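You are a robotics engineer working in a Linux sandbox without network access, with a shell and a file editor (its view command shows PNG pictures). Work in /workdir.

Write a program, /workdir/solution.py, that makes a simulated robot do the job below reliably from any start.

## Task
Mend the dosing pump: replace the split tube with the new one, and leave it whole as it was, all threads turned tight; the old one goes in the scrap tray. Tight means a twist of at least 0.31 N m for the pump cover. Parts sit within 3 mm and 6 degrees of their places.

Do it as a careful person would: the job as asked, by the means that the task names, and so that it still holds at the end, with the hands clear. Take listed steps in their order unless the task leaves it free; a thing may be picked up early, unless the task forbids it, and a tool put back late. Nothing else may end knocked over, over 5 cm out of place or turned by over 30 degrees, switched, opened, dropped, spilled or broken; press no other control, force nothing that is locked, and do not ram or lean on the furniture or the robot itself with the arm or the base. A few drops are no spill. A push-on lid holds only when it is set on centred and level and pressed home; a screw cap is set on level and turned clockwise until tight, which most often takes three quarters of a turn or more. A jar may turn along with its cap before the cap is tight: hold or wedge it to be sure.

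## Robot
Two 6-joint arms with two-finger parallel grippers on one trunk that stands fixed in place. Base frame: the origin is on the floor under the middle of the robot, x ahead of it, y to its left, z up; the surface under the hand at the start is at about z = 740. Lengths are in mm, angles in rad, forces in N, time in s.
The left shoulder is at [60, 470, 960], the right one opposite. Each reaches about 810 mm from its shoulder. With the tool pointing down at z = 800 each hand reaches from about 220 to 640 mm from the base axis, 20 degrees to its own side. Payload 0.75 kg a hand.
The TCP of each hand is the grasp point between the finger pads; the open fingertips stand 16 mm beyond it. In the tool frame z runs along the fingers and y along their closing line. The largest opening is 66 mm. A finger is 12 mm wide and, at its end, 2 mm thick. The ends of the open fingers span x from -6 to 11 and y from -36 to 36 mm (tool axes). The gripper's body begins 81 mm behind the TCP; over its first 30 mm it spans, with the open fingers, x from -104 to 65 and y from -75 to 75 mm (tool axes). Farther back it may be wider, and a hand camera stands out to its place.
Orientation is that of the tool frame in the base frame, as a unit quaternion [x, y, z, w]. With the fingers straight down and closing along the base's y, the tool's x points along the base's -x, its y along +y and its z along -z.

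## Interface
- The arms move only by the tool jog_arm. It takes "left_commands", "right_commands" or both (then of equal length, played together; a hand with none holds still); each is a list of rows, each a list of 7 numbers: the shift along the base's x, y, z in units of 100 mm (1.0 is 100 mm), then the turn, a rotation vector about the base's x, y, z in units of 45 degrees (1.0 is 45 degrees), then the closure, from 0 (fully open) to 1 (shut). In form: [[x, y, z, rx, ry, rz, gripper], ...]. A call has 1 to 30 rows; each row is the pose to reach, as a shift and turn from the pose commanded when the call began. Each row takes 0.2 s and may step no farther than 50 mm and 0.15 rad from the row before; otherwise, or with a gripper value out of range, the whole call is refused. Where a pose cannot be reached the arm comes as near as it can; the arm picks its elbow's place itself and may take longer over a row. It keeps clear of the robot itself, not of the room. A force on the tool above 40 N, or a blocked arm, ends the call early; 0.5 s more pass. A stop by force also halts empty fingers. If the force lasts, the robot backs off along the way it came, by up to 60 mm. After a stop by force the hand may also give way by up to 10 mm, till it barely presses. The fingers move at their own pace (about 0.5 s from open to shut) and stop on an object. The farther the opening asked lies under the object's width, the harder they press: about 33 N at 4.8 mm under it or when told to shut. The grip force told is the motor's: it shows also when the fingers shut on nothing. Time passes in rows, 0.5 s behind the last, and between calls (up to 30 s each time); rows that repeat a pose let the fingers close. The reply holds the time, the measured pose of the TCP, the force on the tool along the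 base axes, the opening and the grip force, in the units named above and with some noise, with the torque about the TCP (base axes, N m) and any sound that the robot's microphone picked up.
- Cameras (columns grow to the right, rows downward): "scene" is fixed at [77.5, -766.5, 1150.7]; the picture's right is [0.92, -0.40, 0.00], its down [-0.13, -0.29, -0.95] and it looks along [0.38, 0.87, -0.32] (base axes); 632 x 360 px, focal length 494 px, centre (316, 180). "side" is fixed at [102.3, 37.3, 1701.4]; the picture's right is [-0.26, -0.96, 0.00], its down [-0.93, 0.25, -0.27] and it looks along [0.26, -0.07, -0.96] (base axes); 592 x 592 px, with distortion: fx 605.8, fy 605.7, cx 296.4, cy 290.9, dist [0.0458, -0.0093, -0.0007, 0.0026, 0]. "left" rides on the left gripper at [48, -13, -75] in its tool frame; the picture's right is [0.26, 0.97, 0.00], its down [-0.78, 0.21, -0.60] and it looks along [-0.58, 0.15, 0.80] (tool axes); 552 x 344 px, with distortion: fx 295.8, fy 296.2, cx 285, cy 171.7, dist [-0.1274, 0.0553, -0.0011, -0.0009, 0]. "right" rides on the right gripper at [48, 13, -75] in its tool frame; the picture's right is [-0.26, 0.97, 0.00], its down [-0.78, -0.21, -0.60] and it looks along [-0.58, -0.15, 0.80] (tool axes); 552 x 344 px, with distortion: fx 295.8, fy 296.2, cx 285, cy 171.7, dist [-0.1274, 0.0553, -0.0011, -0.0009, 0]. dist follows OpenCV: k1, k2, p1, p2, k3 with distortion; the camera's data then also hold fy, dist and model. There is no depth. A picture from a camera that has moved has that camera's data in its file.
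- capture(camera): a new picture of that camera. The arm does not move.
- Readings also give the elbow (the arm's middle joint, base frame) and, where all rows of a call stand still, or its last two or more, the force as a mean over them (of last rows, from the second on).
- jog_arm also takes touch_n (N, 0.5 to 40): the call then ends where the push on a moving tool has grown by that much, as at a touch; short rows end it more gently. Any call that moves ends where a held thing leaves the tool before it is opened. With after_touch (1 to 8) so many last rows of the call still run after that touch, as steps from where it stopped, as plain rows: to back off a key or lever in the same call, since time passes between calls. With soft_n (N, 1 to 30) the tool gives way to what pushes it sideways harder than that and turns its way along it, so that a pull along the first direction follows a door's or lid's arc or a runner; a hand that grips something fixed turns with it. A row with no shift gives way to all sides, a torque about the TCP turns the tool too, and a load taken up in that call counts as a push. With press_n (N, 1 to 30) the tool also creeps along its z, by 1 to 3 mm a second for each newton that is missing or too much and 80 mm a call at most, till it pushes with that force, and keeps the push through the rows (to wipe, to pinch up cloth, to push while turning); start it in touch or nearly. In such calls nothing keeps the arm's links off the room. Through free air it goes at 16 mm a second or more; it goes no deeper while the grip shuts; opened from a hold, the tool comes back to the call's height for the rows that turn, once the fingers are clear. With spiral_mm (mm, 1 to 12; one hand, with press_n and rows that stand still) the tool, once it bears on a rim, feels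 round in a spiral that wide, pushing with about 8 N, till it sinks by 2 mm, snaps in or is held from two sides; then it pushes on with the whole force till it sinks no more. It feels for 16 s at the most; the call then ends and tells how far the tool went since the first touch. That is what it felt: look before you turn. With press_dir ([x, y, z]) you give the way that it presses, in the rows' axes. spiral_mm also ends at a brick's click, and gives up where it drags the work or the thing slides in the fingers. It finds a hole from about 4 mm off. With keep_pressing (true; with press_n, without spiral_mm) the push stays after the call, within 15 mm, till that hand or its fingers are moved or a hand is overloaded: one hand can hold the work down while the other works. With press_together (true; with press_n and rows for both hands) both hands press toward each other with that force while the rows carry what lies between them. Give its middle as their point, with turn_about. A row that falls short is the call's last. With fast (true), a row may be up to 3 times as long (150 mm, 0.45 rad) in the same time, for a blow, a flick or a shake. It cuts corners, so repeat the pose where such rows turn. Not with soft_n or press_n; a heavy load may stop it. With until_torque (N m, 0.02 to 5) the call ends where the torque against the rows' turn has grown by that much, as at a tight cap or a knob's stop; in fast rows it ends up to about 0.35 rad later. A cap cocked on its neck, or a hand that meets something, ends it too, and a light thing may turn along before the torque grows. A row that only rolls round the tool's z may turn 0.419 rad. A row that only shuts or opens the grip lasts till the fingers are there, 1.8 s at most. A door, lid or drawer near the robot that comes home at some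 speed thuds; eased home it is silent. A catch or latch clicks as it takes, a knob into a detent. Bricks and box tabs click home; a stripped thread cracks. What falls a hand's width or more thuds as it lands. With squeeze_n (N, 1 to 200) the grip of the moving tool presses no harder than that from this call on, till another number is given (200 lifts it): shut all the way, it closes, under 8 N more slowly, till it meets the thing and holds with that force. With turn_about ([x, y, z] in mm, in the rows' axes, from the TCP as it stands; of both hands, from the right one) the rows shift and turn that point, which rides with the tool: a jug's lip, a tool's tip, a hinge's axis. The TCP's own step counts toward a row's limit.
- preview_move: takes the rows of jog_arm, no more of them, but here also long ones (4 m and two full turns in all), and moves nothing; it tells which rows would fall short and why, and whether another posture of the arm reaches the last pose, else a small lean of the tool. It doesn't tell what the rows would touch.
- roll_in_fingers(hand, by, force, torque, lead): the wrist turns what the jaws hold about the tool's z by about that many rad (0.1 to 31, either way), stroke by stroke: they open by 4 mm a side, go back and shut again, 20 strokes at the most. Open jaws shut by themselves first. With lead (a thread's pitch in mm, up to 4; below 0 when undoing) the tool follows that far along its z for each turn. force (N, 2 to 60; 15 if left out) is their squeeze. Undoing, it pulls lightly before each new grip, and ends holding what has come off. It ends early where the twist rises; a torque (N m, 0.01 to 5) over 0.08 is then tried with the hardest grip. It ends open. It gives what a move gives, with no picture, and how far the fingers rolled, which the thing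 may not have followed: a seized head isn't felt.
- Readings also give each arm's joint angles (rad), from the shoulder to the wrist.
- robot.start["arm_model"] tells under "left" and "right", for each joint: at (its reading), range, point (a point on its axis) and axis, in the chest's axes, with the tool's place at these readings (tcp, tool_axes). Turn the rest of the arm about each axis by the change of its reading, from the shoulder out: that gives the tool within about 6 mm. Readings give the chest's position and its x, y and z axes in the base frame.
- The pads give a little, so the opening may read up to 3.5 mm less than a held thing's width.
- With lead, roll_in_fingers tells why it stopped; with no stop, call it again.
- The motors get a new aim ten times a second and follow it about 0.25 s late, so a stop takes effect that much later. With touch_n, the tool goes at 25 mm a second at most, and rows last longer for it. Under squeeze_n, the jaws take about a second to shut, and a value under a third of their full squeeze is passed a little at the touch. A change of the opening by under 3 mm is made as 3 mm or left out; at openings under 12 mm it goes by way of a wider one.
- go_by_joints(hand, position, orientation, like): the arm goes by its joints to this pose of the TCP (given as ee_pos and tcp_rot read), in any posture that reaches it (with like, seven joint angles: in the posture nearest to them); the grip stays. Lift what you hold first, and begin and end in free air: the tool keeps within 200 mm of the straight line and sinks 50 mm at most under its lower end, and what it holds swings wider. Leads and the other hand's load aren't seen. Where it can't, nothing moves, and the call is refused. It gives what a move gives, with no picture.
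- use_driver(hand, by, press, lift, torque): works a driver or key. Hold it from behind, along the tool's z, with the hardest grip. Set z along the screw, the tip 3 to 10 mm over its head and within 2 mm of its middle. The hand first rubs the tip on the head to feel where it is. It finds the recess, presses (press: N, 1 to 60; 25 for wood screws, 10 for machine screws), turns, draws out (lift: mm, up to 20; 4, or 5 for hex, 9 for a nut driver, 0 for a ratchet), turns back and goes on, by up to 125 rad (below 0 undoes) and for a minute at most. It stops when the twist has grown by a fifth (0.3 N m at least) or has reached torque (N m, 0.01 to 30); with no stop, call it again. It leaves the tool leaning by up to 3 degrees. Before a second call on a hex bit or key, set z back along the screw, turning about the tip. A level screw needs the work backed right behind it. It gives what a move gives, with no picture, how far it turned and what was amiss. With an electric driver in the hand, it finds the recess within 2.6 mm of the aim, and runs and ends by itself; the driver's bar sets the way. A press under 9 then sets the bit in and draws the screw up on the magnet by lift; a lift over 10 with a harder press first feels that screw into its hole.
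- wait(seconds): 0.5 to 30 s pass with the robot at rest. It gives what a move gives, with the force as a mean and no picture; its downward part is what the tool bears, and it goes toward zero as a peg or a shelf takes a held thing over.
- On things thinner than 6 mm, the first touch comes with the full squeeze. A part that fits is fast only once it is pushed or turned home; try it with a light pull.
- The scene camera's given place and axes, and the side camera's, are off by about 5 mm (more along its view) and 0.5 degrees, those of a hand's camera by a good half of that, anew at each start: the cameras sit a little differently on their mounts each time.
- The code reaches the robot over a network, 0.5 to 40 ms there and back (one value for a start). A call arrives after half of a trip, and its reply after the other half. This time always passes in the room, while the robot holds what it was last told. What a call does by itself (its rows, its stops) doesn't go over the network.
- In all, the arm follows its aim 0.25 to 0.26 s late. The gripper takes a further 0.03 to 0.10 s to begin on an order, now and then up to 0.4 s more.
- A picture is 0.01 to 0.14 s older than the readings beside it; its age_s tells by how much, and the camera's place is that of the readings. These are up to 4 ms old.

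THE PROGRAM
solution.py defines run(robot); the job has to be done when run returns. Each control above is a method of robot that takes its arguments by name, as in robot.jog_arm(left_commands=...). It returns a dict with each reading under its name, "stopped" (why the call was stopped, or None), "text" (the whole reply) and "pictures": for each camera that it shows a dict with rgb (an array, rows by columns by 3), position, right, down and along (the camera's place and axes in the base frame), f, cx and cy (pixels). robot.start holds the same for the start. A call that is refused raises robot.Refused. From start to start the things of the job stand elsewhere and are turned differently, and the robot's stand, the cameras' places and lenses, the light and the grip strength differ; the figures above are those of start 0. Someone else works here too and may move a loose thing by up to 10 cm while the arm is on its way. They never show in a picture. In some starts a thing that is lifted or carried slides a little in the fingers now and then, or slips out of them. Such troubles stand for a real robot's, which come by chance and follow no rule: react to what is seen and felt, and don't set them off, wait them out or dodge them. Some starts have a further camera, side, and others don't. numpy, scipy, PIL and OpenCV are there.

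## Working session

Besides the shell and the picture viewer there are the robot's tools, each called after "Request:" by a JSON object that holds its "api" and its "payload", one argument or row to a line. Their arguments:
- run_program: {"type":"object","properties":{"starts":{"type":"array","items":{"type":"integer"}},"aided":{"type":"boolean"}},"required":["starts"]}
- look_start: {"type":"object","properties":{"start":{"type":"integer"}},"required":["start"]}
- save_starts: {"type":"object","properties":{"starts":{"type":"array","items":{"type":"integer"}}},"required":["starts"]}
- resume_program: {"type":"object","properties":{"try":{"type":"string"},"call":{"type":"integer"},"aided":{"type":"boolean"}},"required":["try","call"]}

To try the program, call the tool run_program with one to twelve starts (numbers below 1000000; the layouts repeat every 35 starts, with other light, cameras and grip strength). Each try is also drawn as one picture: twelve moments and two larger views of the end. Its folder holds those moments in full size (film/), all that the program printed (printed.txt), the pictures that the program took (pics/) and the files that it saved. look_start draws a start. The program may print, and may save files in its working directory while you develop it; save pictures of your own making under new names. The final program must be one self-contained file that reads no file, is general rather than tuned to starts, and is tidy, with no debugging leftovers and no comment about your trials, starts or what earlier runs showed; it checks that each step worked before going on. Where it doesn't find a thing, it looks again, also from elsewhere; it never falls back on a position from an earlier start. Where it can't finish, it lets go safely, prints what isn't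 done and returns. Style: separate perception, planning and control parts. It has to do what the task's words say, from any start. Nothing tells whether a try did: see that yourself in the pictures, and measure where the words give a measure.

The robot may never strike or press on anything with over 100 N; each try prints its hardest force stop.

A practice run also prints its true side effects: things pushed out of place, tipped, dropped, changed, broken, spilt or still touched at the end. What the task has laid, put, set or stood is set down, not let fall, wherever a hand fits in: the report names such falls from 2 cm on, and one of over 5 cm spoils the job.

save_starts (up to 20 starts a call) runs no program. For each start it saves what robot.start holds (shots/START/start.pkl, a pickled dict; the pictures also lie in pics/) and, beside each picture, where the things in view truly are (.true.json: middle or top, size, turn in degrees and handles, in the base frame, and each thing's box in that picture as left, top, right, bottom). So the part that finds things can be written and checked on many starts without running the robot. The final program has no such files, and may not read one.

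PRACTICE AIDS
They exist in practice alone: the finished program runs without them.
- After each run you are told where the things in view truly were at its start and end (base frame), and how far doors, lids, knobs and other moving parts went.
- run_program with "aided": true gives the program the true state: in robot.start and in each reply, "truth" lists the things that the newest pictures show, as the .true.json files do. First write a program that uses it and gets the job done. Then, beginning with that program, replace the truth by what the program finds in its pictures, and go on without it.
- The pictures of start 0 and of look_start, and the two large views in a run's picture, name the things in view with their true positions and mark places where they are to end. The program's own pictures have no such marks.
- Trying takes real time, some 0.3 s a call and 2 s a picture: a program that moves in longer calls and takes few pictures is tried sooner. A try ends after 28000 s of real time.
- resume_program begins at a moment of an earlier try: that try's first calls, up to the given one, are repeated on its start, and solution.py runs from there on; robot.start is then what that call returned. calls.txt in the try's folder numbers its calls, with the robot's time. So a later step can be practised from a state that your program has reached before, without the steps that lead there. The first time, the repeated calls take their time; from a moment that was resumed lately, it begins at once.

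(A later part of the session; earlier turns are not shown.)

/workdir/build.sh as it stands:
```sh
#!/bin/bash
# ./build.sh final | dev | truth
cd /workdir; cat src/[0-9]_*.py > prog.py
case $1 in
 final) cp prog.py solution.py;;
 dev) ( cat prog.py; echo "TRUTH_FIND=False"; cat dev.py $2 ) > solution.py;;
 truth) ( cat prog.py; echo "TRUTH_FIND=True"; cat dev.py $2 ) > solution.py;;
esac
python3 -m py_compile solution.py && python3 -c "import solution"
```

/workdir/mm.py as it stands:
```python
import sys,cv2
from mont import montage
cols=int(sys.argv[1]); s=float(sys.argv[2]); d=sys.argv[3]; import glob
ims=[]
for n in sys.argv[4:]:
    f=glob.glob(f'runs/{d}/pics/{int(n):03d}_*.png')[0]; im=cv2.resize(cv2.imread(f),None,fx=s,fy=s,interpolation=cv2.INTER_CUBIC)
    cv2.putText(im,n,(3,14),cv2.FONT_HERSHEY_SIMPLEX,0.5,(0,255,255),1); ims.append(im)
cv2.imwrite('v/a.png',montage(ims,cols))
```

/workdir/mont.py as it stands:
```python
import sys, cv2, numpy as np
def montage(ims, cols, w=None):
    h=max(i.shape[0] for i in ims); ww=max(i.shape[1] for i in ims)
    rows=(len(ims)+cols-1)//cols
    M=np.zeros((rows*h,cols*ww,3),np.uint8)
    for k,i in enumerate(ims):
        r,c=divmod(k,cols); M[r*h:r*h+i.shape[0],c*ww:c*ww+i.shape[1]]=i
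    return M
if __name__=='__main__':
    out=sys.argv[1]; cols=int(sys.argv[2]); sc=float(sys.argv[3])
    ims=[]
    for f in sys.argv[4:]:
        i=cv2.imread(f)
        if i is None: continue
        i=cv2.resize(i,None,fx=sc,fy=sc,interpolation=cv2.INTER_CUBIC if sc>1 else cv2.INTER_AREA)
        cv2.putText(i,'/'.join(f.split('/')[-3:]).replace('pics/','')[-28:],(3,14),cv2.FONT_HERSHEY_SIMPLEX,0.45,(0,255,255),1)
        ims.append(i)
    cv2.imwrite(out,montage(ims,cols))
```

Request:
{"api": "run_program", "payload": {
  "starts": [176,177,178,179,180,181,182,183,184,185,186,210]
}}

```text
start 176: the program ran to its end; ended at 493 s after 343 calls; force stops 0; side effects: none; picture: runs/059_start176/film.png
truly, at the start (base frame, mm): dosing pump middle [433.0, -14.0, 789.0], turned -95.0 degrees; new tube middle [373.0, 136.0, 760.0], turned -90.0 degrees; pump rotor middle [448.0, -15.0, 825.0], turned -95.0 degrees; pump cover middle [448.0, -15.0, 849.0], turned -95.0 degrees; split tube middle [420.0, -13.0, 822.0], turned -95.0 degrees; scrap tray top [429.0, -172.0, 749.0], turned -90.0 degrees; scrap tray middle [429.0, -172.0, 760.0], turned -90.0 degrees; service tray middle [440.0, -24.0, 748.0], turned -90.0 degrees
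truly, at the end (base frame, mm): dosing pump middle [432.0, -17.0, 789.0], turned -96.0 degrees; new tube middle [422.0, -16.0, 822.0], turned -96.0 degrees; pump rotor middle [447.0, -18.0, 825.0], turned -95.0 degrees; pump cover middle [447.0, -18.0, 850.0], turned -100.0 degrees; split tube middle [430.0, -177.0, 764.0], turned -90.0 degrees; scrap tray top [430.0, -171.0, 749.0], turned -90.0 degrees; blue coupling middle [411.0, -441.0, 748.0], turned 0.0 degrees; red coupling middle [497.0, -431.0, 748.0], turned 0.0 degrees; red coupling middle [368.0, -551.0, 748.0], turned 0.0 degrees; scrap tray middle [430.0, -171.0, 760.0], turned -90.0 degrees; black plug middle [325.0, -583.0, 748.0], turned -180.0 degrees; detergent pack middle [615.0, -454.0, 822.0], turned -90.0 degrees; rinse aid pack middle [615.0, -555.0, 822.0], turned -90.0 degrees; blue hose middle [412.0, -675.0, 744.0]
Done: find the parts.
Done: take the cover off.
Done: take the rotor out.
Done: put the split tube in the scrap tray.
Done: fit the new tube.
Done: fit the rotor.
Done: screw the cover on tight.

start 177: the program ran to its end; ended at 491 s after 340 calls; force stops 0; side effects: none; picture: runs/059_start177/film.png
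truly, at the start (base frame, mm): dosing pump middle [437.0, 28.0, 789.0], turned -74.0 degrees; new tube middle [453.0, 175.0, 760.0], turned -102.0 degrees; pump rotor middle [452.0, 32.0, 825.0], turned -74.0 degrees; pump cover middle [452.0, 32.0, 849.0], turned -74.0 degrees; split tube middle [425.0, 25.0, 822.0], turned -74.0 degrees; scrap tray top [428.0, -126.0, 749.0], turned -91.0 degrees; scrap tray middle [428.0, -126.0, 760.0], turned -91.0 degrees; service tray middle [441.0, 22.0, 748.0], turned -91.0 degrees; blue coupling middle [411.0, -441.0, 748.0], turned 0.0 degrees; red coupling middle [497.0, -431.0, 748.0], turned 0.0 degrees
truly, at the end (base frame, mm): dosing pump middle [437.0, 30.0, 789.0], turned -73.0 degrees; new tube middle [426.0, 26.0, 822.0], turned -72.0 degrees; pump rotor middle [451.0, 34.0, 825.0], turned -72.0 degrees; pump cover middle [452.0, 34.0, 850.0], turned -69.0 degrees; split tube middle [427.0, -126.0, 764.0], turned -91.0 degrees; scrap tray top [428.0, -126.0, 749.0], turned -91.0 degrees; blue coupling middle [411.0, -441.0, 748.0], turned 0.0 degrees; red coupling middle [368.0, -551.0, 748.0], turned 0.0 degrees; red coupling middle [497.0, -431.0, 748.0], turned 0.0 degrees; black plug middle [325.0, -583.0, 748.0], turned -180.0 degrees; scrap tray middle [428.0, -126.0, 760.0], turned -91.0 degrees; detergent pack middle [615.0, -454.0, 822.0], turned -90.0 degrees; blue coupling middle [454.0, -601.0, 748.0], turned 0.0 degrees; rinse aid pack middle [615.0, -555.0, 822.0], turned -90.0 degrees; blue hose middle [412.0, -675.0, 744.0]
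Done: find the parts.
Done: take the cover off.
Done: take the rotor out.
Done: put the split tube in the scrap tray.
Done: fit the new tube.
Done: fit the rotor.
Done: screw the cover on tight.

start 178: the program ran to its end; ended at 489 s after 337 calls; force stops 0; side effects: none; picture: runs/059_start178/film.png
truly, at the start (base frame, mm): dosing pump middle [413.0, 15.0, 789.0], turned -96.0 degrees; new tube middle [371.0, 143.0, 760.0], turned -88.0 degrees; pump rotor middle [428.0, 14.0, 825.0], turned -96.0 degrees; pump cover middle [428.0, 14.0, 849.0], turned -96.0 degrees; split tube middle [401.0, 17.0, 822.0], turned -96.0 degrees; scrap tray top [438.0, -163.0, 749.0], turned -88.0 degrees; scrap tray middle [438.0, -163.0, 760.0], turned -88.0 degrees; service tray middle [443.0, -15.0, 748.0], turned -88.0 degrees; blue coupling middle [411.0, -441.0, 748.0], turned 0.0 degrees; red coupling middle [497.0, -431.0, 748.0], turned 0.0 degrees; detergent pack middle [614.0, -454.0, 822.0], turned -90.0 degrees; red coupling middle [368.0, -551.0, 748.0], turned 0.0 degrees; pump leaflet middle [757.0, -63.0, 873.0], turned -83.0 degrees
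truly, at the end (base frame, mm): dosing pump middle [416.0, 13.0, 789.0], turned -97.0 degrees; new tube middle [406.0, 14.0, 822.0], turned -96.0 degrees; pump rotor middle [431.0, 11.0, 825.0], turned -96.0 degrees; pump cover middle [431.0, 11.0, 850.0], turned -91.0 degrees; split tube middle [441.0, -166.0, 764.0], turned -88.0 degrees; scrap tray top [439.0, -165.0, 749.0], turned -88.0 degrees; blue coupling middle [411.0, -441.0, 748.0], turned 0.0 degrees; red coupling middle [497.0, -431.0, 748.0], turned 0.0 degrees; red coupling middle [368.0, -551.0, 748.0], turned 0.0 degrees; scrap tray middle [439.0, -165.0, 760.0], turned -88.0 degrees; black plug middle [325.0, -583.0, 748.0], turned 180.0 degrees; detergent pack middle [614.0, -454.0, 822.0], turned -90.0 degrees; blue coupling middle [454.0, -601.0, 748.0], turned 0.0 degrees; rinse aid pack middle [614.0, -555.0, 822.0], turned -90.0 degrees
Done: find the parts.
Done: take the cover off.
Done: take the rotor out.
Done: put the split tube in the scrap tray.
Done: fit the new tube.
Done: fit the rotor.
Done: screw the cover on tight.

start 179: the program ran to its end; ended at 520 s after 353 calls; force stops 0; side effects: none; picture: runs/059_start179/film.png
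truly, at the start (base frame, mm): dosing pump middle [456.0, 81.0, 789.0], turned -91.0 degrees; new tube middle [407.0, 224.0, 760.0], turned -93.0 degrees; pump rotor middle [471.0, 81.0, 825.0], turned -91.0 degrees; pump cover middle [471.0, 81.0, 849.0], turned -91.0 degrees; split tube middle [444.0, 82.0, 822.0], turned -91.0 degrees; scrap tray top [446.0, -87.0, 749.0], turned -93.0 degrees; scrap tray middle [446.0, -87.0, 760.0], turned -93.0 degrees; service tray middle [465.0, 61.0, 748.0], turned -93.0 degrees; blue coupling middle [411.0, -391.0, 748.0], turned 0.0 degrees; red coupling middle [497.0, -381.0, 748.0], turned 0.0 degrees
truly, at the end (base frame, mm): dosing pump middle [458.0, 81.0, 789.0], turned -91.0 degrees; new tube middle [447.0, 81.0, 822.0], turned -90.0 degrees; pump rotor middle [473.0, 81.0, 825.0], turned -88.0 degrees; pump cover middle [473.0, 81.0, 850.0], turned -105.0 degrees; split tube middle [444.0, -87.0, 764.0], turned -94.0 degrees; scrap tray top [447.0, -87.0, 749.0], turned -93.0 degrees; blue coupling middle [411.0, -391.0, 748.0], turned 0.0 degrees; red coupling middle [368.0, -501.0, 748.0], turned 0.0 degrees; black plug middle [325.0, -533.0, 748.0], turned 180.0 degrees; red coupling middle [497.0, -381.0, 748.0], turned 0.0 degrees; detergent pack middle [614.0, -404.0, 822.0], turned -90.0 degrees; scrap tray middle [447.0, -87.0, 760.0], turned -93.0 degrees; rinse aid pack middle [614.0, -505.0, 822.0], turned -90.0 degrees; blue hose middle [412.0, -625.0, 744.0]; red hose middle [497.0, -615.0, 744.0]; service tray middle [465.0, 60.0, 748.0], turned -93.0 degrees
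Done: find the parts.
Done: take the cover off.
Done: take the rotor out.
Done: put the split tube in the scrap tray.
Done: fit the new tube.
Done: fit the rotor.
Setback: the cover does not sit in its place.
Done: screw the cover on tight.

start 180: the program ran to its end; ended at 487 s after 342 calls; force stops 0; side effects: none; picture: runs/059_start180/film.png
truly, at the start (base frame, mm): dosing pump middle [358.0, 94.0, 789.0], turned -82.0 degrees; new tube middle [350.0, 243.0, 760.0], turned -95.0 degrees; pump rotor middle [373.0, 96.0, 825.0], turned -82.0 degrees; pump cover middle [373.0, 96.0, 849.0], turned -82.0 degrees; split tube middle [346.0, 92.0, 822.0], turned -82.0 degrees; scrap tray top [382.0, -69.0, 749.0], turned -95.0 degrees; scrap tray middle [382.0, -69.0, 760.0], turned -95.0 degrees; service tray middle [404.0, 78.0, 748.0], turned -95.0 degrees; blue coupling middle [361.0, -341.0, 748.0], turned 0.0 degrees
truly, at the end (base frame, mm): dosing pump middle [361.0, 91.0, 789.0], turned -83.0 degrees; new tube middle [350.0, 89.0, 822.0], turned -82.0 degrees; pump rotor middle [376.0, 93.0, 825.0], turned -84.0 degrees; pump cover middle [376.0, 93.0, 850.0], turned -83.0 degrees; split tube middle [388.0, -69.0, 764.0], turned -96.0 degrees; scrap tray top [383.0, -70.0, 749.0], turned -95.0 degrees; blue coupling middle [361.0, -341.0, 748.0], turned 0.0 degrees; red coupling middle [318.0, -451.0, 748.0], turned 0.0 degrees; black plug middle [275.0, -483.0, 748.0], turned 180.0 degrees; red coupling middle [447.0, -331.0, 748.0], turned 0.0 degrees; detergent pack middle [564.0, -355.0, 822.0], turned -90.0 degrees; blue coupling middle [404.0, -501.0, 748.0], turned 0.0 degrees; rinse aid pack middle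 [564.0, -456.0, 822.0], turned -90.0 degrees; blue hose middle [362.0, -575.0, 744.0]; red hose middle [447.0, -565.0, 744.0]; scrap tray middle [383.0, -70.0, 760.0], turned -95.0 degrees
Done: find the parts.
Done: take the cover off.
Done: take the rotor out.
Done: put the split tube in the scrap tray.
Done: fit the new tube.
Done: fit the rotor.
Done: screw the cover on tight.

start 181: the program ran to its end; ended at 602 s after 501 calls; force stops 0; side effects: none; picture: runs/059_start181/film.png
truly, at the start (base frame, mm): dosing pump middle [411.0, -16.0, 789.0], turned -107.0 degrees; new tube middle [399.0, 119.0, 760.0], turned -93.0 degrees; pump rotor middle [425.0, -20.0, 825.0], turned -107.0 degrees; pump cover middle [425.0, -20.0, 849.0], turned -107.0 degrees; split tube middle [399.0, -12.0, 822.0], turned -107.0 degrees; scrap tray top [438.0, -192.0, 749.0], turned -93.0 degrees; service tray middle [456.0, -45.0, 748.0], turned -93.0 degrees; scrap tray middle [438.0, -192.0, 760.0], turned -93.0 degrees; blue coupling middle [411.0, -441.0, 748.0], turned 0.0 degrees
truly, at the end (base frame, mm): dosing pump middle [416.0, -18.0, 789.0], turned -108.0 degrees; new tube middle [406.0, -14.0, 822.0], turned -109.0 degrees; pump rotor middle [430.0, -22.0, 825.0], turned -109.0 degrees; pump cover middle [430.0, -23.0, 854.0], turned -115.0 degrees; split tube middle [436.0, -194.0, 764.0], turned -96.0 degrees; scrap tray top [439.0, -190.0, 749.0], turned -93.0 degrees; blue coupling middle [411.0, -441.0, 748.0], turned 0.0 degrees; scrap tray middle [439.0, -190.0, 760.0], turned -93.0 degrees; red coupling middle [497.0, -431.0, 748.0], turned 0.0 degrees; red coupling middle [368.0, -551.0, 748.0], turned 0.0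 degrees; black plug middle [325.0, -583.0, 748.0], turned 180.0 degrees; detergent pack middle [614.0, -454.0, 822.0], turned -90.0 degrees; blue coupling middle [454.0, -601.0, 748.0], turned 0.0 degrees; rinse aid pack middle [614.0, -555.0, 822.0], turned -90.0 degrees; service tray middle [458.0, -43.0, 748.0], turned -93.0 degrees
Done: find the parts.
Done: take the cover off.
Done: take the rotor out.
Done: put the split tube in the scrap tray.
Done: fit the new tube.
Done: fit the rotor.
Setback: the cover does not sit in its place.
Setback: the cover does not sit in its place.
Setback: the cover does not go into its place.
Setback: the cover does not sit in its place.
Not done: screw the cover on tight.

start 182: the program ran to its end; ended at 479 s after 322 calls; force stops 0; side effects: none; picture: runs/059_start182/film.png
truly, at the start (base frame, mm): dosing pump middle [373.0, 54.0, 789.0], turned -99.0 degrees; new tube middle [480.0, 198.0, 760.0], turned -107.0 degrees; pump rotor middle [388.0, 51.0, 825.0], turned -99.0 degrees; pump cover middle [388.0, 51.0, 849.0], turned -99.0 degrees; split tube middle [361.0, 55.0, 822.0], turned -99.0 degrees; scrap tray top [393.0, -107.0, 749.0], turned -93.0 degrees; scrap tray middle [393.0, -107.0, 760.0], turned -93.0 degrees; service tray middle [410.0, 41.0, 748.0], turned -93.0 degrees; blue coupling middle [361.0, -341.0, 748.0], turned 0.0 degrees; red coupling middle [447.0, -331.0, 748.0], turned 0.0 degrees; detergent pack middle [564.0, -355.0, 822.0], turned -90.0 degrees; pump leaflet middle [721.0, 48.0, 873.0], turned -95.0 degrees; red coupling middle [318.0, -451.0, 748.0], turned 0.0 degrees
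truly, at the end (base frame, mm): dosing pump middle [374.0, 52.0, 789.0], turned -99.0 degrees; new tube middle [364.0, 53.0, 822.0], turned -98.0 degrees; pump rotor middle [389.0, 50.0, 825.0], turned -98.0 degrees; pump cover middle [389.0, 50.0, 850.0], turned -97.0 degrees; split tube middle [390.0, -110.0, 764.0], turned -93.0 degrees; scrap tray top [394.0, -108.0, 749.0], turned -93.0 degrees; blue coupling middle [361.0, -341.0, 748.0], turned 0.0 degrees; red coupling middle [318.0, -451.0, 748.0], turned 0.0 degrees; black plug middle [275.0, -483.0, 748.0], turned 180.0 degrees; red coupling middle [447.0, -331.0, 748.0], turned 0.0 degrees; detergent pack middle [564.0, -355.0, 822.0], turned -90.0 degrees; blue coupling middle [404.0, -501.0, 748.0], turned 0.0 degrees; rinse aid pack middle [564.0, -456.0, 822.0], turned -90.0 degrees; blue hose middle [362.0, -575.0, 744.0]; scrap tray middle [394.0, -108.0, 760.0], turned -93.0 degrees; red hose middle [447.0, -565.0, 744.0]
Done: find the parts.
Done: take the cover off.
Done: take the rotor out.
Done: put the split tube in the scrap tray.
Done: fit the new tube.
Done: fit the rotor.
Done: screw the cover on tight.

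start 183: the program ran to its end; ended at 520 s after 363 calls; force stops 0; side effects: none; picture: runs/059_start183/film.png
truly, at the start (base frame, mm): dosing pump middle [453.0, 47.0, 789.0], turned -85.0 degrees; new tube middle [346.0, 170.0, 760.0], turned -90.0 degrees; pump rotor middle [468.0, 48.0, 825.0], turned -85.0 degrees; pump cover middle [468.0, 48.0, 849.0], turned -85.0 degrees; split tube middle [440.0, 46.0, 822.0], turned -85.0 degrees; scrap tray top [403.0, -138.0, 749.0], turned -90.0 degrees; scrap tray middle [403.0, -138.0, 760.0], turned -90.0 degrees; service tray middle [413.0, 10.0, 748.0], turned -90.0 degrees; blue coupling middle [361.0, -391.0, 748.0], turned 0.0 degrees; red coupling middle [447.0, -381.0, 748.0], turned 0.0 degrees; detergent pack middle [564.0, -404.0, 822.0], turned -90.0 degrees
truly, at the end (base frame, mm): dosing pump middle [454.0, 46.0, 789.0], turned -85.0 degrees; new tube middle [444.0, 45.0, 822.0], turned -85.0 degrees; pump rotor middle [469.0, 47.0, 825.0], turned -88.0 degrees; pump cover middle [469.0, 47.0, 850.0], turned 98.0 degrees; split tube middle [405.0, -144.0, 764.0], turned -90.0 degrees; scrap tray top [404.0, -139.0, 749.0], turned -90.0 degrees; blue coupling middle [361.0, -391.0, 748.0], turned 0.0 degrees; red coupling middle [318.0, -501.0, 748.0], turned 0.0 degrees; red coupling middle [447.0, -381.0, 748.0], turned 0.0 degrees; black plug middle [275.0, -533.0, 748.0], turned 180.0 degrees; detergent pack middle [564.0, -404.0, 822.0], turned -90.0 degrees; blue coupling middle [404.0, -551.0, 748.0], turned 0.0 degrees; scrap tray middle [404.0, -139.0, 760.0], turned -90.0 degrees; rinse aid pack middle [564.0, -505.0, 822.0], turned -90.0 degrees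; blue hose middle [362.0, -625.0, 744.0]; red hose middle [447.0, -615.0, 744.0]
Done: find the parts.
Done: take the cover off.
Done: take the rotor out.
Done: put the split tube in the scrap tray.
Done: fit the new tube.
Done: fit the rotor.
Done: screw the cover on tight.

start 184: the program ran to its end; ended at 483 s after 339 calls; force stops 0; side effects: none; picture: runs/059_start184/film.png
truly, at the start (base frame, mm): dosing pump middle [409.0, 59.0, 789.0], turned -87.0 degrees; new tube middle [377.0, 191.0, 760.0], turned -88.0 degrees; pump rotor middle [424.0, 60.0, 825.0], turned -87.0 degrees; pump cover middle [424.0, 60.0, 849.0], turned -87.0 degrees; split tube middle [397.0, 59.0, 822.0], turned -87.0 degrees; scrap tray top [448.0, -115.0, 749.0], turned -88.0 degrees; scrap tray middle [448.0, -115.0, 760.0], turned -88.0 degrees; service tray middle [451.0, 34.0, 748.0], turned -88.0 degrees; blue coupling middle [411.0, -341.0, 748.0], turned 0.0 degrees; red coupling middle [497.0, -331.0, 748.0], turned 0.0 degrees; detergent pack middle [614.0, -355.0, 822.0], turned -90.0 degrees; pump leaflet middle [781.0, 120.0, 873.0], turned -86.0 degrees
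truly, at the end (base frame, mm): dosing pump middle [411.0, 58.0, 789.0], turned -87.0 degrees; new tube middle [401.0, 57.0, 822.0], turned -86.0 degrees; pump rotor middle [426.0, 59.0, 825.0], turned -86.0 degrees; pump cover middle [426.0, 58.0, 850.0], turned -98.0 degrees; split tube middle [447.0, -114.0, 764.0], turned -88.0 degrees; scrap tray top [449.0, -116.0, 749.0], turned -88.0 degrees; blue coupling middle [411.0, -341.0, 748.0], turned 0.0 degrees; red coupling middle [368.0, -451.0, 748.0], turned 0.0 degrees; black plug middle [325.0, -483.0, 748.0], turned 180.0 degrees; red coupling middle [497.0, -331.0, 748.0], turned 0.0 degrees; blue coupling middle [454.0, -501.0, 748.0], turned 0.0 degrees; detergent pack middle [614.0, -355.0, 822.0], turned -90.0 degrees; blue hose middle [412.0, -575.0, 744.0]; rinse aid pack middle [614.0, -456.0, 822.0], turned -90.0 degrees; scrap tray middle [449.0, -116.0, 760.0], turned -88.0 degrees; red hose middle [497.0, -565.0, 744.0]
Done: find the parts.
Done: take the cover off.
Done: take the rotor out.
Done: put the split tube in the scrap tray.
Done: fit the new tube.
Done: fit the rotor.
Done: screw the cover on tight.

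start 185: the program ran to its end; ended at 489 s after 337 calls; force stops 0; side effects: none; picture: runs/059_start185/film.png
truly, at the start (base frame, mm): dosing pump middle [429.0, 49.0, 789.0], turned -90.0 degrees; new tube middle [347.0, 204.0, 760.0], turned -89.0 degrees; pump rotor middle [444.0, 49.0, 825.0], turned -90.0 degrees; pump cover middle [444.0, 49.0, 849.0], turned -90.0 degrees; split tube middle [416.0, 50.0, 822.0], turned -90.0 degrees; scrap tray top [411.0, -103.0, 749.0], turned -89.0 degrees; scrap tray middle [411.0, -103.0, 760.0], turned -89.0 degrees; service tray middle [417.0, 46.0, 748.0], turned -89.0 degrees; blue coupling middle [361.0, -391.0, 748.0], turned 0.0 degrees; red coupling middle [447.0, -381.0, 748.0], turned 0.0 degrees; detergent pack middle [564.0, -404.0, 822.0], turned -90.0 degrees; pump leaflet middle [715.0, 43.0, 873.0], turned -81.0 degrees
truly, at the end (base frame, mm): dosing pump middle [430.0, 49.0, 789.0], turned -90.0 degrees; new tube middle [420.0, 49.0, 822.0], turned -89.0 degrees; pump rotor middle [445.0, 49.0, 825.0], turned -91.0 degrees; pump cover middle [445.0, 49.0, 850.0], turned -88.0 degrees; split tube middle [409.0, -109.0, 764.0], turned -88.0 degrees; scrap tray top [411.0, -103.0, 749.0], turned -89.0 degrees; blue coupling middle [361.0, -391.0, 748.0], turned 0.0 degrees; red coupling middle [447.0, -381.0, 748.0], turned 0.0 degrees; red coupling middle [318.0, -501.0, 748.0], turned 0.0 degrees; black plug middle [275.0, -533.0, 748.0], turned 180.0 degrees; detergent pack middle [564.0, -404.0, 822.0], turned -90.0 degrees; blue coupling middle [404.0, -551.0, 748.0], turned 0.0 degrees; rinse aid pack middle [564.0, -505.0, 822.0], turned -90.0 degrees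; scrap tray middle [411.0, -103.0, 760.0], turned -89.0 degrees; blue hose middle [362.0, -625.0, 744.0]; red hose middle [447.0, -615.0, 744.0]
Done: find the parts.
Done: take the cover off.
Done: take the rotor out.
Done: put the split tube in the scrap tray.
Done: fit the new tube.
Done: fit the rotor.
Done: screw the cover on tight.

start 186: the program ran to its end; ended at 560 s after 401 calls; force stops 0; side effects: none; picture: runs/059_start186/film.png
truly, at the start (base frame, mm): dosing pump middle [351.0, 2.0, 789.0], turned -86.0 degrees; new tube middle [324.0, 123.0, 760.0], turned -88.0 degrees; pump rotor middle [366.0, 4.0, 825.0], turned -86.0 degrees; pump cover middle [366.0, 4.0, 849.0], turned -86.0 degrees; split tube middle [339.0, 2.0, 822.0], turned -86.0 degrees; scrap tray top [391.0, -183.0, 749.0], turned -88.0 degrees; scrap tray middle [391.0, -183.0, 760.0], turned -88.0 degrees; service tray middle [396.0, -35.0, 748.0], turned -88.0 degrees; red coupling middle [447.0, -381.0, 748.0], turned 0.0 degrees; blue coupling middle [361.0, -391.0, 748.0], turned 0.0 degrees; detergent pack middle [564.0, -404.0, 822.0], turned -90.0 degrees; red coupling middle [318.0, -501.0, 748.0], turned 0.0 degrees; rinse aid pack middle [564.0, -505.0, 822.0], turned -90.0 degrees; pump leaflet middle [716.0, 111.0, 873.0], turned -103.0 degrees; blue coupling middle [404.0, -551.0, 748.0], turned 0.0 degrees
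truly, at the end (base frame, mm): dosing pump middle [354.0, -1.0, 789.0], turned -84.0 degrees; new tube middle [343.0, -2.0, 822.0], turned -84.0 degrees; pump rotor middle [369.0, 1.0, 825.0], turned -85.0 degrees; pump cover middle [369.0, 0.0, 850.0], turned -87.0 degrees; split tube middle [393.0, -188.0, 764.0], turned -89.0 degrees; scrap tray top [393.0, -186.0, 749.0], turned -88.0 degrees; blue coupling middle [361.0, -391.0, 748.0], turned 0.0 degrees; red coupling middle [447.0, -381.0, 748.0], turned 0.0 degrees; red coupling middle [318.0, -501.0, 748.0], turned 0.0 degrees; scrap tray middle [393.0, -186.0, 760.0], turned -88.0 degrees; detergent pack middle [564.0, -404.0, 822.0], turned -90.0 degrees; black plug middle [275.0, -533.0, 748.0], turned 180.0 degrees; blue coupling middle [404.0, -551.0, 748.0], turned 0.0 degrees; rinse aid pack middle [564.0, -505.0, 822.0], turned -90.0 degrees; blue hose middle [362.0, -625.0, 744.0]; red hose middle [447.0, -615.0, 744.0]
Done: find the parts.
Done: take the cover off.
Done: take the rotor out.
Done: put the split tube in the scrap tray.
Done: fit the new tube.
Done: fit the rotor.
Done: screw the cover on tight.

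start 210: the program ran to its end; ended at 445 s after 302 calls; force stops 0; side effects: none; picture: runs/059_start210/film.png
truly, at the start (base frame, mm): dosing pump middle [355.0, -15.0, 789.0], turned -91.0 degrees; new tube middle [329.0, 113.0, 760.0], turned -88.0 degrees; pump rotor middle [370.0, -15.0, 825.0], turned -91.0 degrees; pump cover middle [370.0, -15.0, 849.0], turned -91.0 degrees; split tube middle [342.0, -15.0, 822.0], turned -91.0 degrees; scrap tray top [397.0, -193.0, 749.0], turned -88.0 degrees; service tray middle [402.0, -45.0, 748.0], turned -88.0 degrees; scrap tray middle [397.0, -193.0, 760.0], turned -88.0 degrees
truly, at the end (base frame, mm): dosing pump middle [355.0, -15.0, 789.0], turned -90.0 degrees; new tube middle [345.0, -16.0, 822.0], turned -90.0 degrees; pump rotor middle [370.0, -16.0, 825.0], turned -90.0 degrees; pump cover middle [370.0, -16.0, 850.0], turned -107.0 degrees; split tube middle [398.0, -196.0, 764.0], turned -89.0 degrees; scrap tray top [398.0, -193.0, 749.0], turned -88.0 degrees; blue coupling middle [361.0, -491.0, 748.0], turned 0.0 degrees; scrap tray middle [398.0, -193.0, 760.0], turned -88.0 degrees; red coupling middle [447.0, -481.0, 748.0], turned 0.0 degrees; detergent pack middle [564.0, -505.0, 822.0], turned -90.0 degrees; red coupling middle [318.0, -601.0, 748.0], turned 0.0 degrees; black plug middle [275.0, -633.0, 748.0], turned 180.0 degrees; rinse aid pack middle [564.0, -606.0, 822.0], turned -90.0 degrees; blue coupling middle [404.0, -651.0, 748.0], turned 0.0 degrees; service tray middle [402.0, -45.0, 748.0], turned -88.0 degrees
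Done: find the parts.
Done: take the cover off.
Done: take the rotor out.
Done: put the split tube in the scrap tray.
Done: fit the new tube.
Done: fit the rotor.
Done: screw the cover on tight.
```

```bash
cd /workdir && ./build.sh dev && python3 mm.py 4 0.6 059_start181 $(ls runs/059_start181/pics | grep png | tail -n 8 | cut -c1-3 | sed 's/^0*//')
```

```text
(no output)
```

View /workdir/v/a.png

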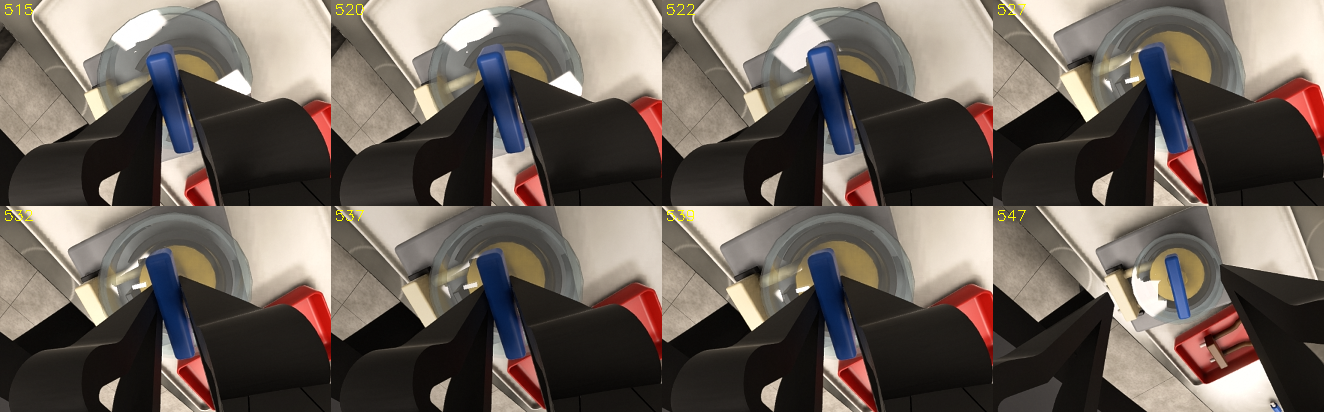

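Request:
{"api": "run_program", "payload": {
  "starts": [181,179,170],
  "aided": true
}}

```text
start 181: the program ran to its end; ended at 503 s after 352 calls; force stops 0; side effects: none; picture: runs/060_start181/film.png
truly, at the start (base frame, mm): dosing pump middle [411.0, -16.0, 789.0], turned -107.0 degrees; new tube middle [399.0, 119.0, 760.0], turned -93.0 degrees; pump rotor middle [425.0, -20.0, 825.0], turned -107.0 degrees; pump cover middle [425.0, -20.0, 849.0], turned -107.0 degrees; split tube middle [399.0, -12.0, 822.0], turned -107.0 degrees; scrap tray top [438.0, -192.0, 749.0], turned -93.0 degrees; service tray middle [456.0, -45.0, 748.0], turned -93.0 degrees; scrap tray middle [438.0, -192.0, 760.0], turned -93.0 degrees; blue coupling middle [411.0, -441.0, 748.0], turned 0.0 degrees
truly, at the end (base frame, mm): dosing pump middle [412.0, -14.0, 789.0], turned -107.0 degrees; new tube middle [402.0, -11.0, 822.0], turned -108.0 degrees; pump rotor middle [426.0, -19.0, 825.0], turned -105.0 degrees; pump cover middle [426.0, -19.0, 850.0], turned -107.0 degrees; split tube middle [436.0, -193.0, 764.0], turned -94.0 degrees; scrap tray top [438.0, -191.0, 749.0], turned -93.0 degrees; blue coupling middle [411.0, -441.0, 748.0], turned 0.0 degrees; scrap tray middle [438.0, -191.0, 760.0], turned -93.0 degrees; red coupling middle [497.0, -431.0, 748.0], turned 0.0 degrees; red coupling middle [368.0, -551.0, 748.0], turned 0.0 degrees; black plug middle [325.0, -583.0, 748.0], turned 180.0 degrees; detergent pack middle [614.0, -454.0, 822.0], turned -90.0 degrees; blue coupling middle [454.0, -601.0, 748.0], turned 0.0 degrees; rinse aid pack middle [614.0, -555.0, 822.0], turned -90.0 degrees; service tray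 middle [457.0, -44.0, 748.0], turned -93.0 degrees
END 352 calls 502.8 s; cpu 27 new tubeT(1 2 0|t0 y-1) rotorT(1 -0 0|t0 y2)

start 179: the program ran to its end; ended at 579 s after 408 calls; force stops 0; side effects: none; picture: runs/060_start179/film.png
truly, at the start (base frame, mm): dosing pump middle [456.0, 81.0, 789.0], turned -91.0 degrees; new tube middle [407.0, 224.0, 760.0], turned -93.0 degrees; pump rotor middle [471.0, 81.0, 825.0], turned -91.0 degrees; pump cover middle [471.0, 81.0, 849.0], turned -91.0 degrees; split tube middle [444.0, 82.0, 822.0], turned -91.0 degrees; scrap tray top [446.0, -87.0, 749.0], turned -93.0 degrees; scrap tray middle [446.0, -87.0, 760.0], turned -93.0 degrees; service tray middle [465.0, 61.0, 748.0], turned -93.0 degrees; blue coupling middle [411.0, -391.0, 748.0], turned 0.0 degrees; red coupling middle [497.0, -381.0, 748.0], turned 0.0 degrees
truly, at the end (base frame, mm): dosing pump middle [451.0, 87.0, 789.0], turned -91.0 degrees; new tube middle [441.0, 87.0, 822.0], turned -91.0 degrees; pump rotor middle [466.0, 86.0, 825.0], turned -91.0 degrees; pump cover middle [466.0, 87.0, 850.0], turned -89.0 degrees; split tube middle [446.0, -89.0, 764.0], turned -94.0 degrees; scrap tray top [448.0, -88.0, 749.0], turned -93.0 degrees; blue coupling middle [411.0, -391.0, 748.0], turned 0.0 degrees; red coupling middle [368.0, -501.0, 748.0], turned 0.0 degrees; black plug middle [325.0, -533.0, 748.0], turned 180.0 degrees; red coupling middle [497.0, -381.0, 748.0], turned 0.0 degrees; detergent pack middle [614.0, -404.0, 822.0], turned -90.0 degrees; scrap tray middle [448.0, -88.0, 760.0], turned -93.0 degrees; rinse aid pack middle [614.0, -505.0, 822.0], turned -90.0 degrees; blue hose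 middle [412.0, -625.0, 744.0]; red hose middle [497.0, -615.0, 744.0]; service tray middle [466.0, 59.0, 748.0], turned -93.0 degrees
Setback: the cover does not sit in its place.
END 408 calls 579.0 s; cpu 29 new tubeT(0 2 0|t0 y0) rotorT(1 0 0|t0 y0)

start 170: the program ran to its end; ended at 440 s after 305 calls; force stops 0; side effects: none; picture: runs/060_start170/film.png
truly, at the start (base frame, mm): dosing pump middle [428.0, -54.0, 789.0], turned -92.0 degrees; new tube middle [383.0, 75.0, 760.0], turned -89.0 degrees; pump rotor middle [443.0, -54.0, 825.0], turned -92.0 degrees; pump cover middle [443.0, -54.0, 849.0], turned -92.0 degrees; split tube middle [415.0, -53.0, 822.0], turned -92.0 degrees; scrap tray top [448.0, -231.0, 749.0], turned -89.0 degrees; service tray middle [454.0, -83.0, 748.0], turned -89.0 degrees; scrap tray middle [448.0, -231.0, 760.0], turned -89.0 degrees
truly, at the end (base frame, mm): dosing pump middle [428.0, -53.0, 789.0], turned -92.0 degrees; new tube middle [417.0, -53.0, 822.0], turned -93.0 degrees; pump rotor middle [443.0, -54.0, 825.0], turned -89.0 degrees; pump cover middle [443.0, -54.0, 850.0], turned -108.0 degrees; split tube middle [447.0, -232.0, 764.0], turned -89.0 degrees; scrap tray top [448.0, -231.0, 749.0], turned -89.0 degrees; blue coupling middle [411.0, -441.0, 748.0], turned 0.0 degrees; scrap tray middle [448.0, -231.0, 760.0], turned -89.0 degrees; red coupling middle [497.0, -431.0, 748.0], turned 0.0 degrees; red coupling middle [368.0, -551.0, 748.0], turned 0.0 degrees; black plug middle [325.0, -583.0, 748.0], turned -180.0 degrees; detergent pack middle [615.0, -454.0, 822.0], turned -90.0 degrees; blue coupling middle [454.0, -601.0, 748.0], turned 0.0 degrees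; service tray middle [455.0, -83.0, 748.0], turned -89.0 degrees; rinse aid pack middle [615.0, -555.0, 822.0], turned -90.0 degrees
END 305 calls 440.3 s; cpu 22 new tubeT(1 1 0|t0 y-1) rotorT(0 0 0|t0 y3)
```

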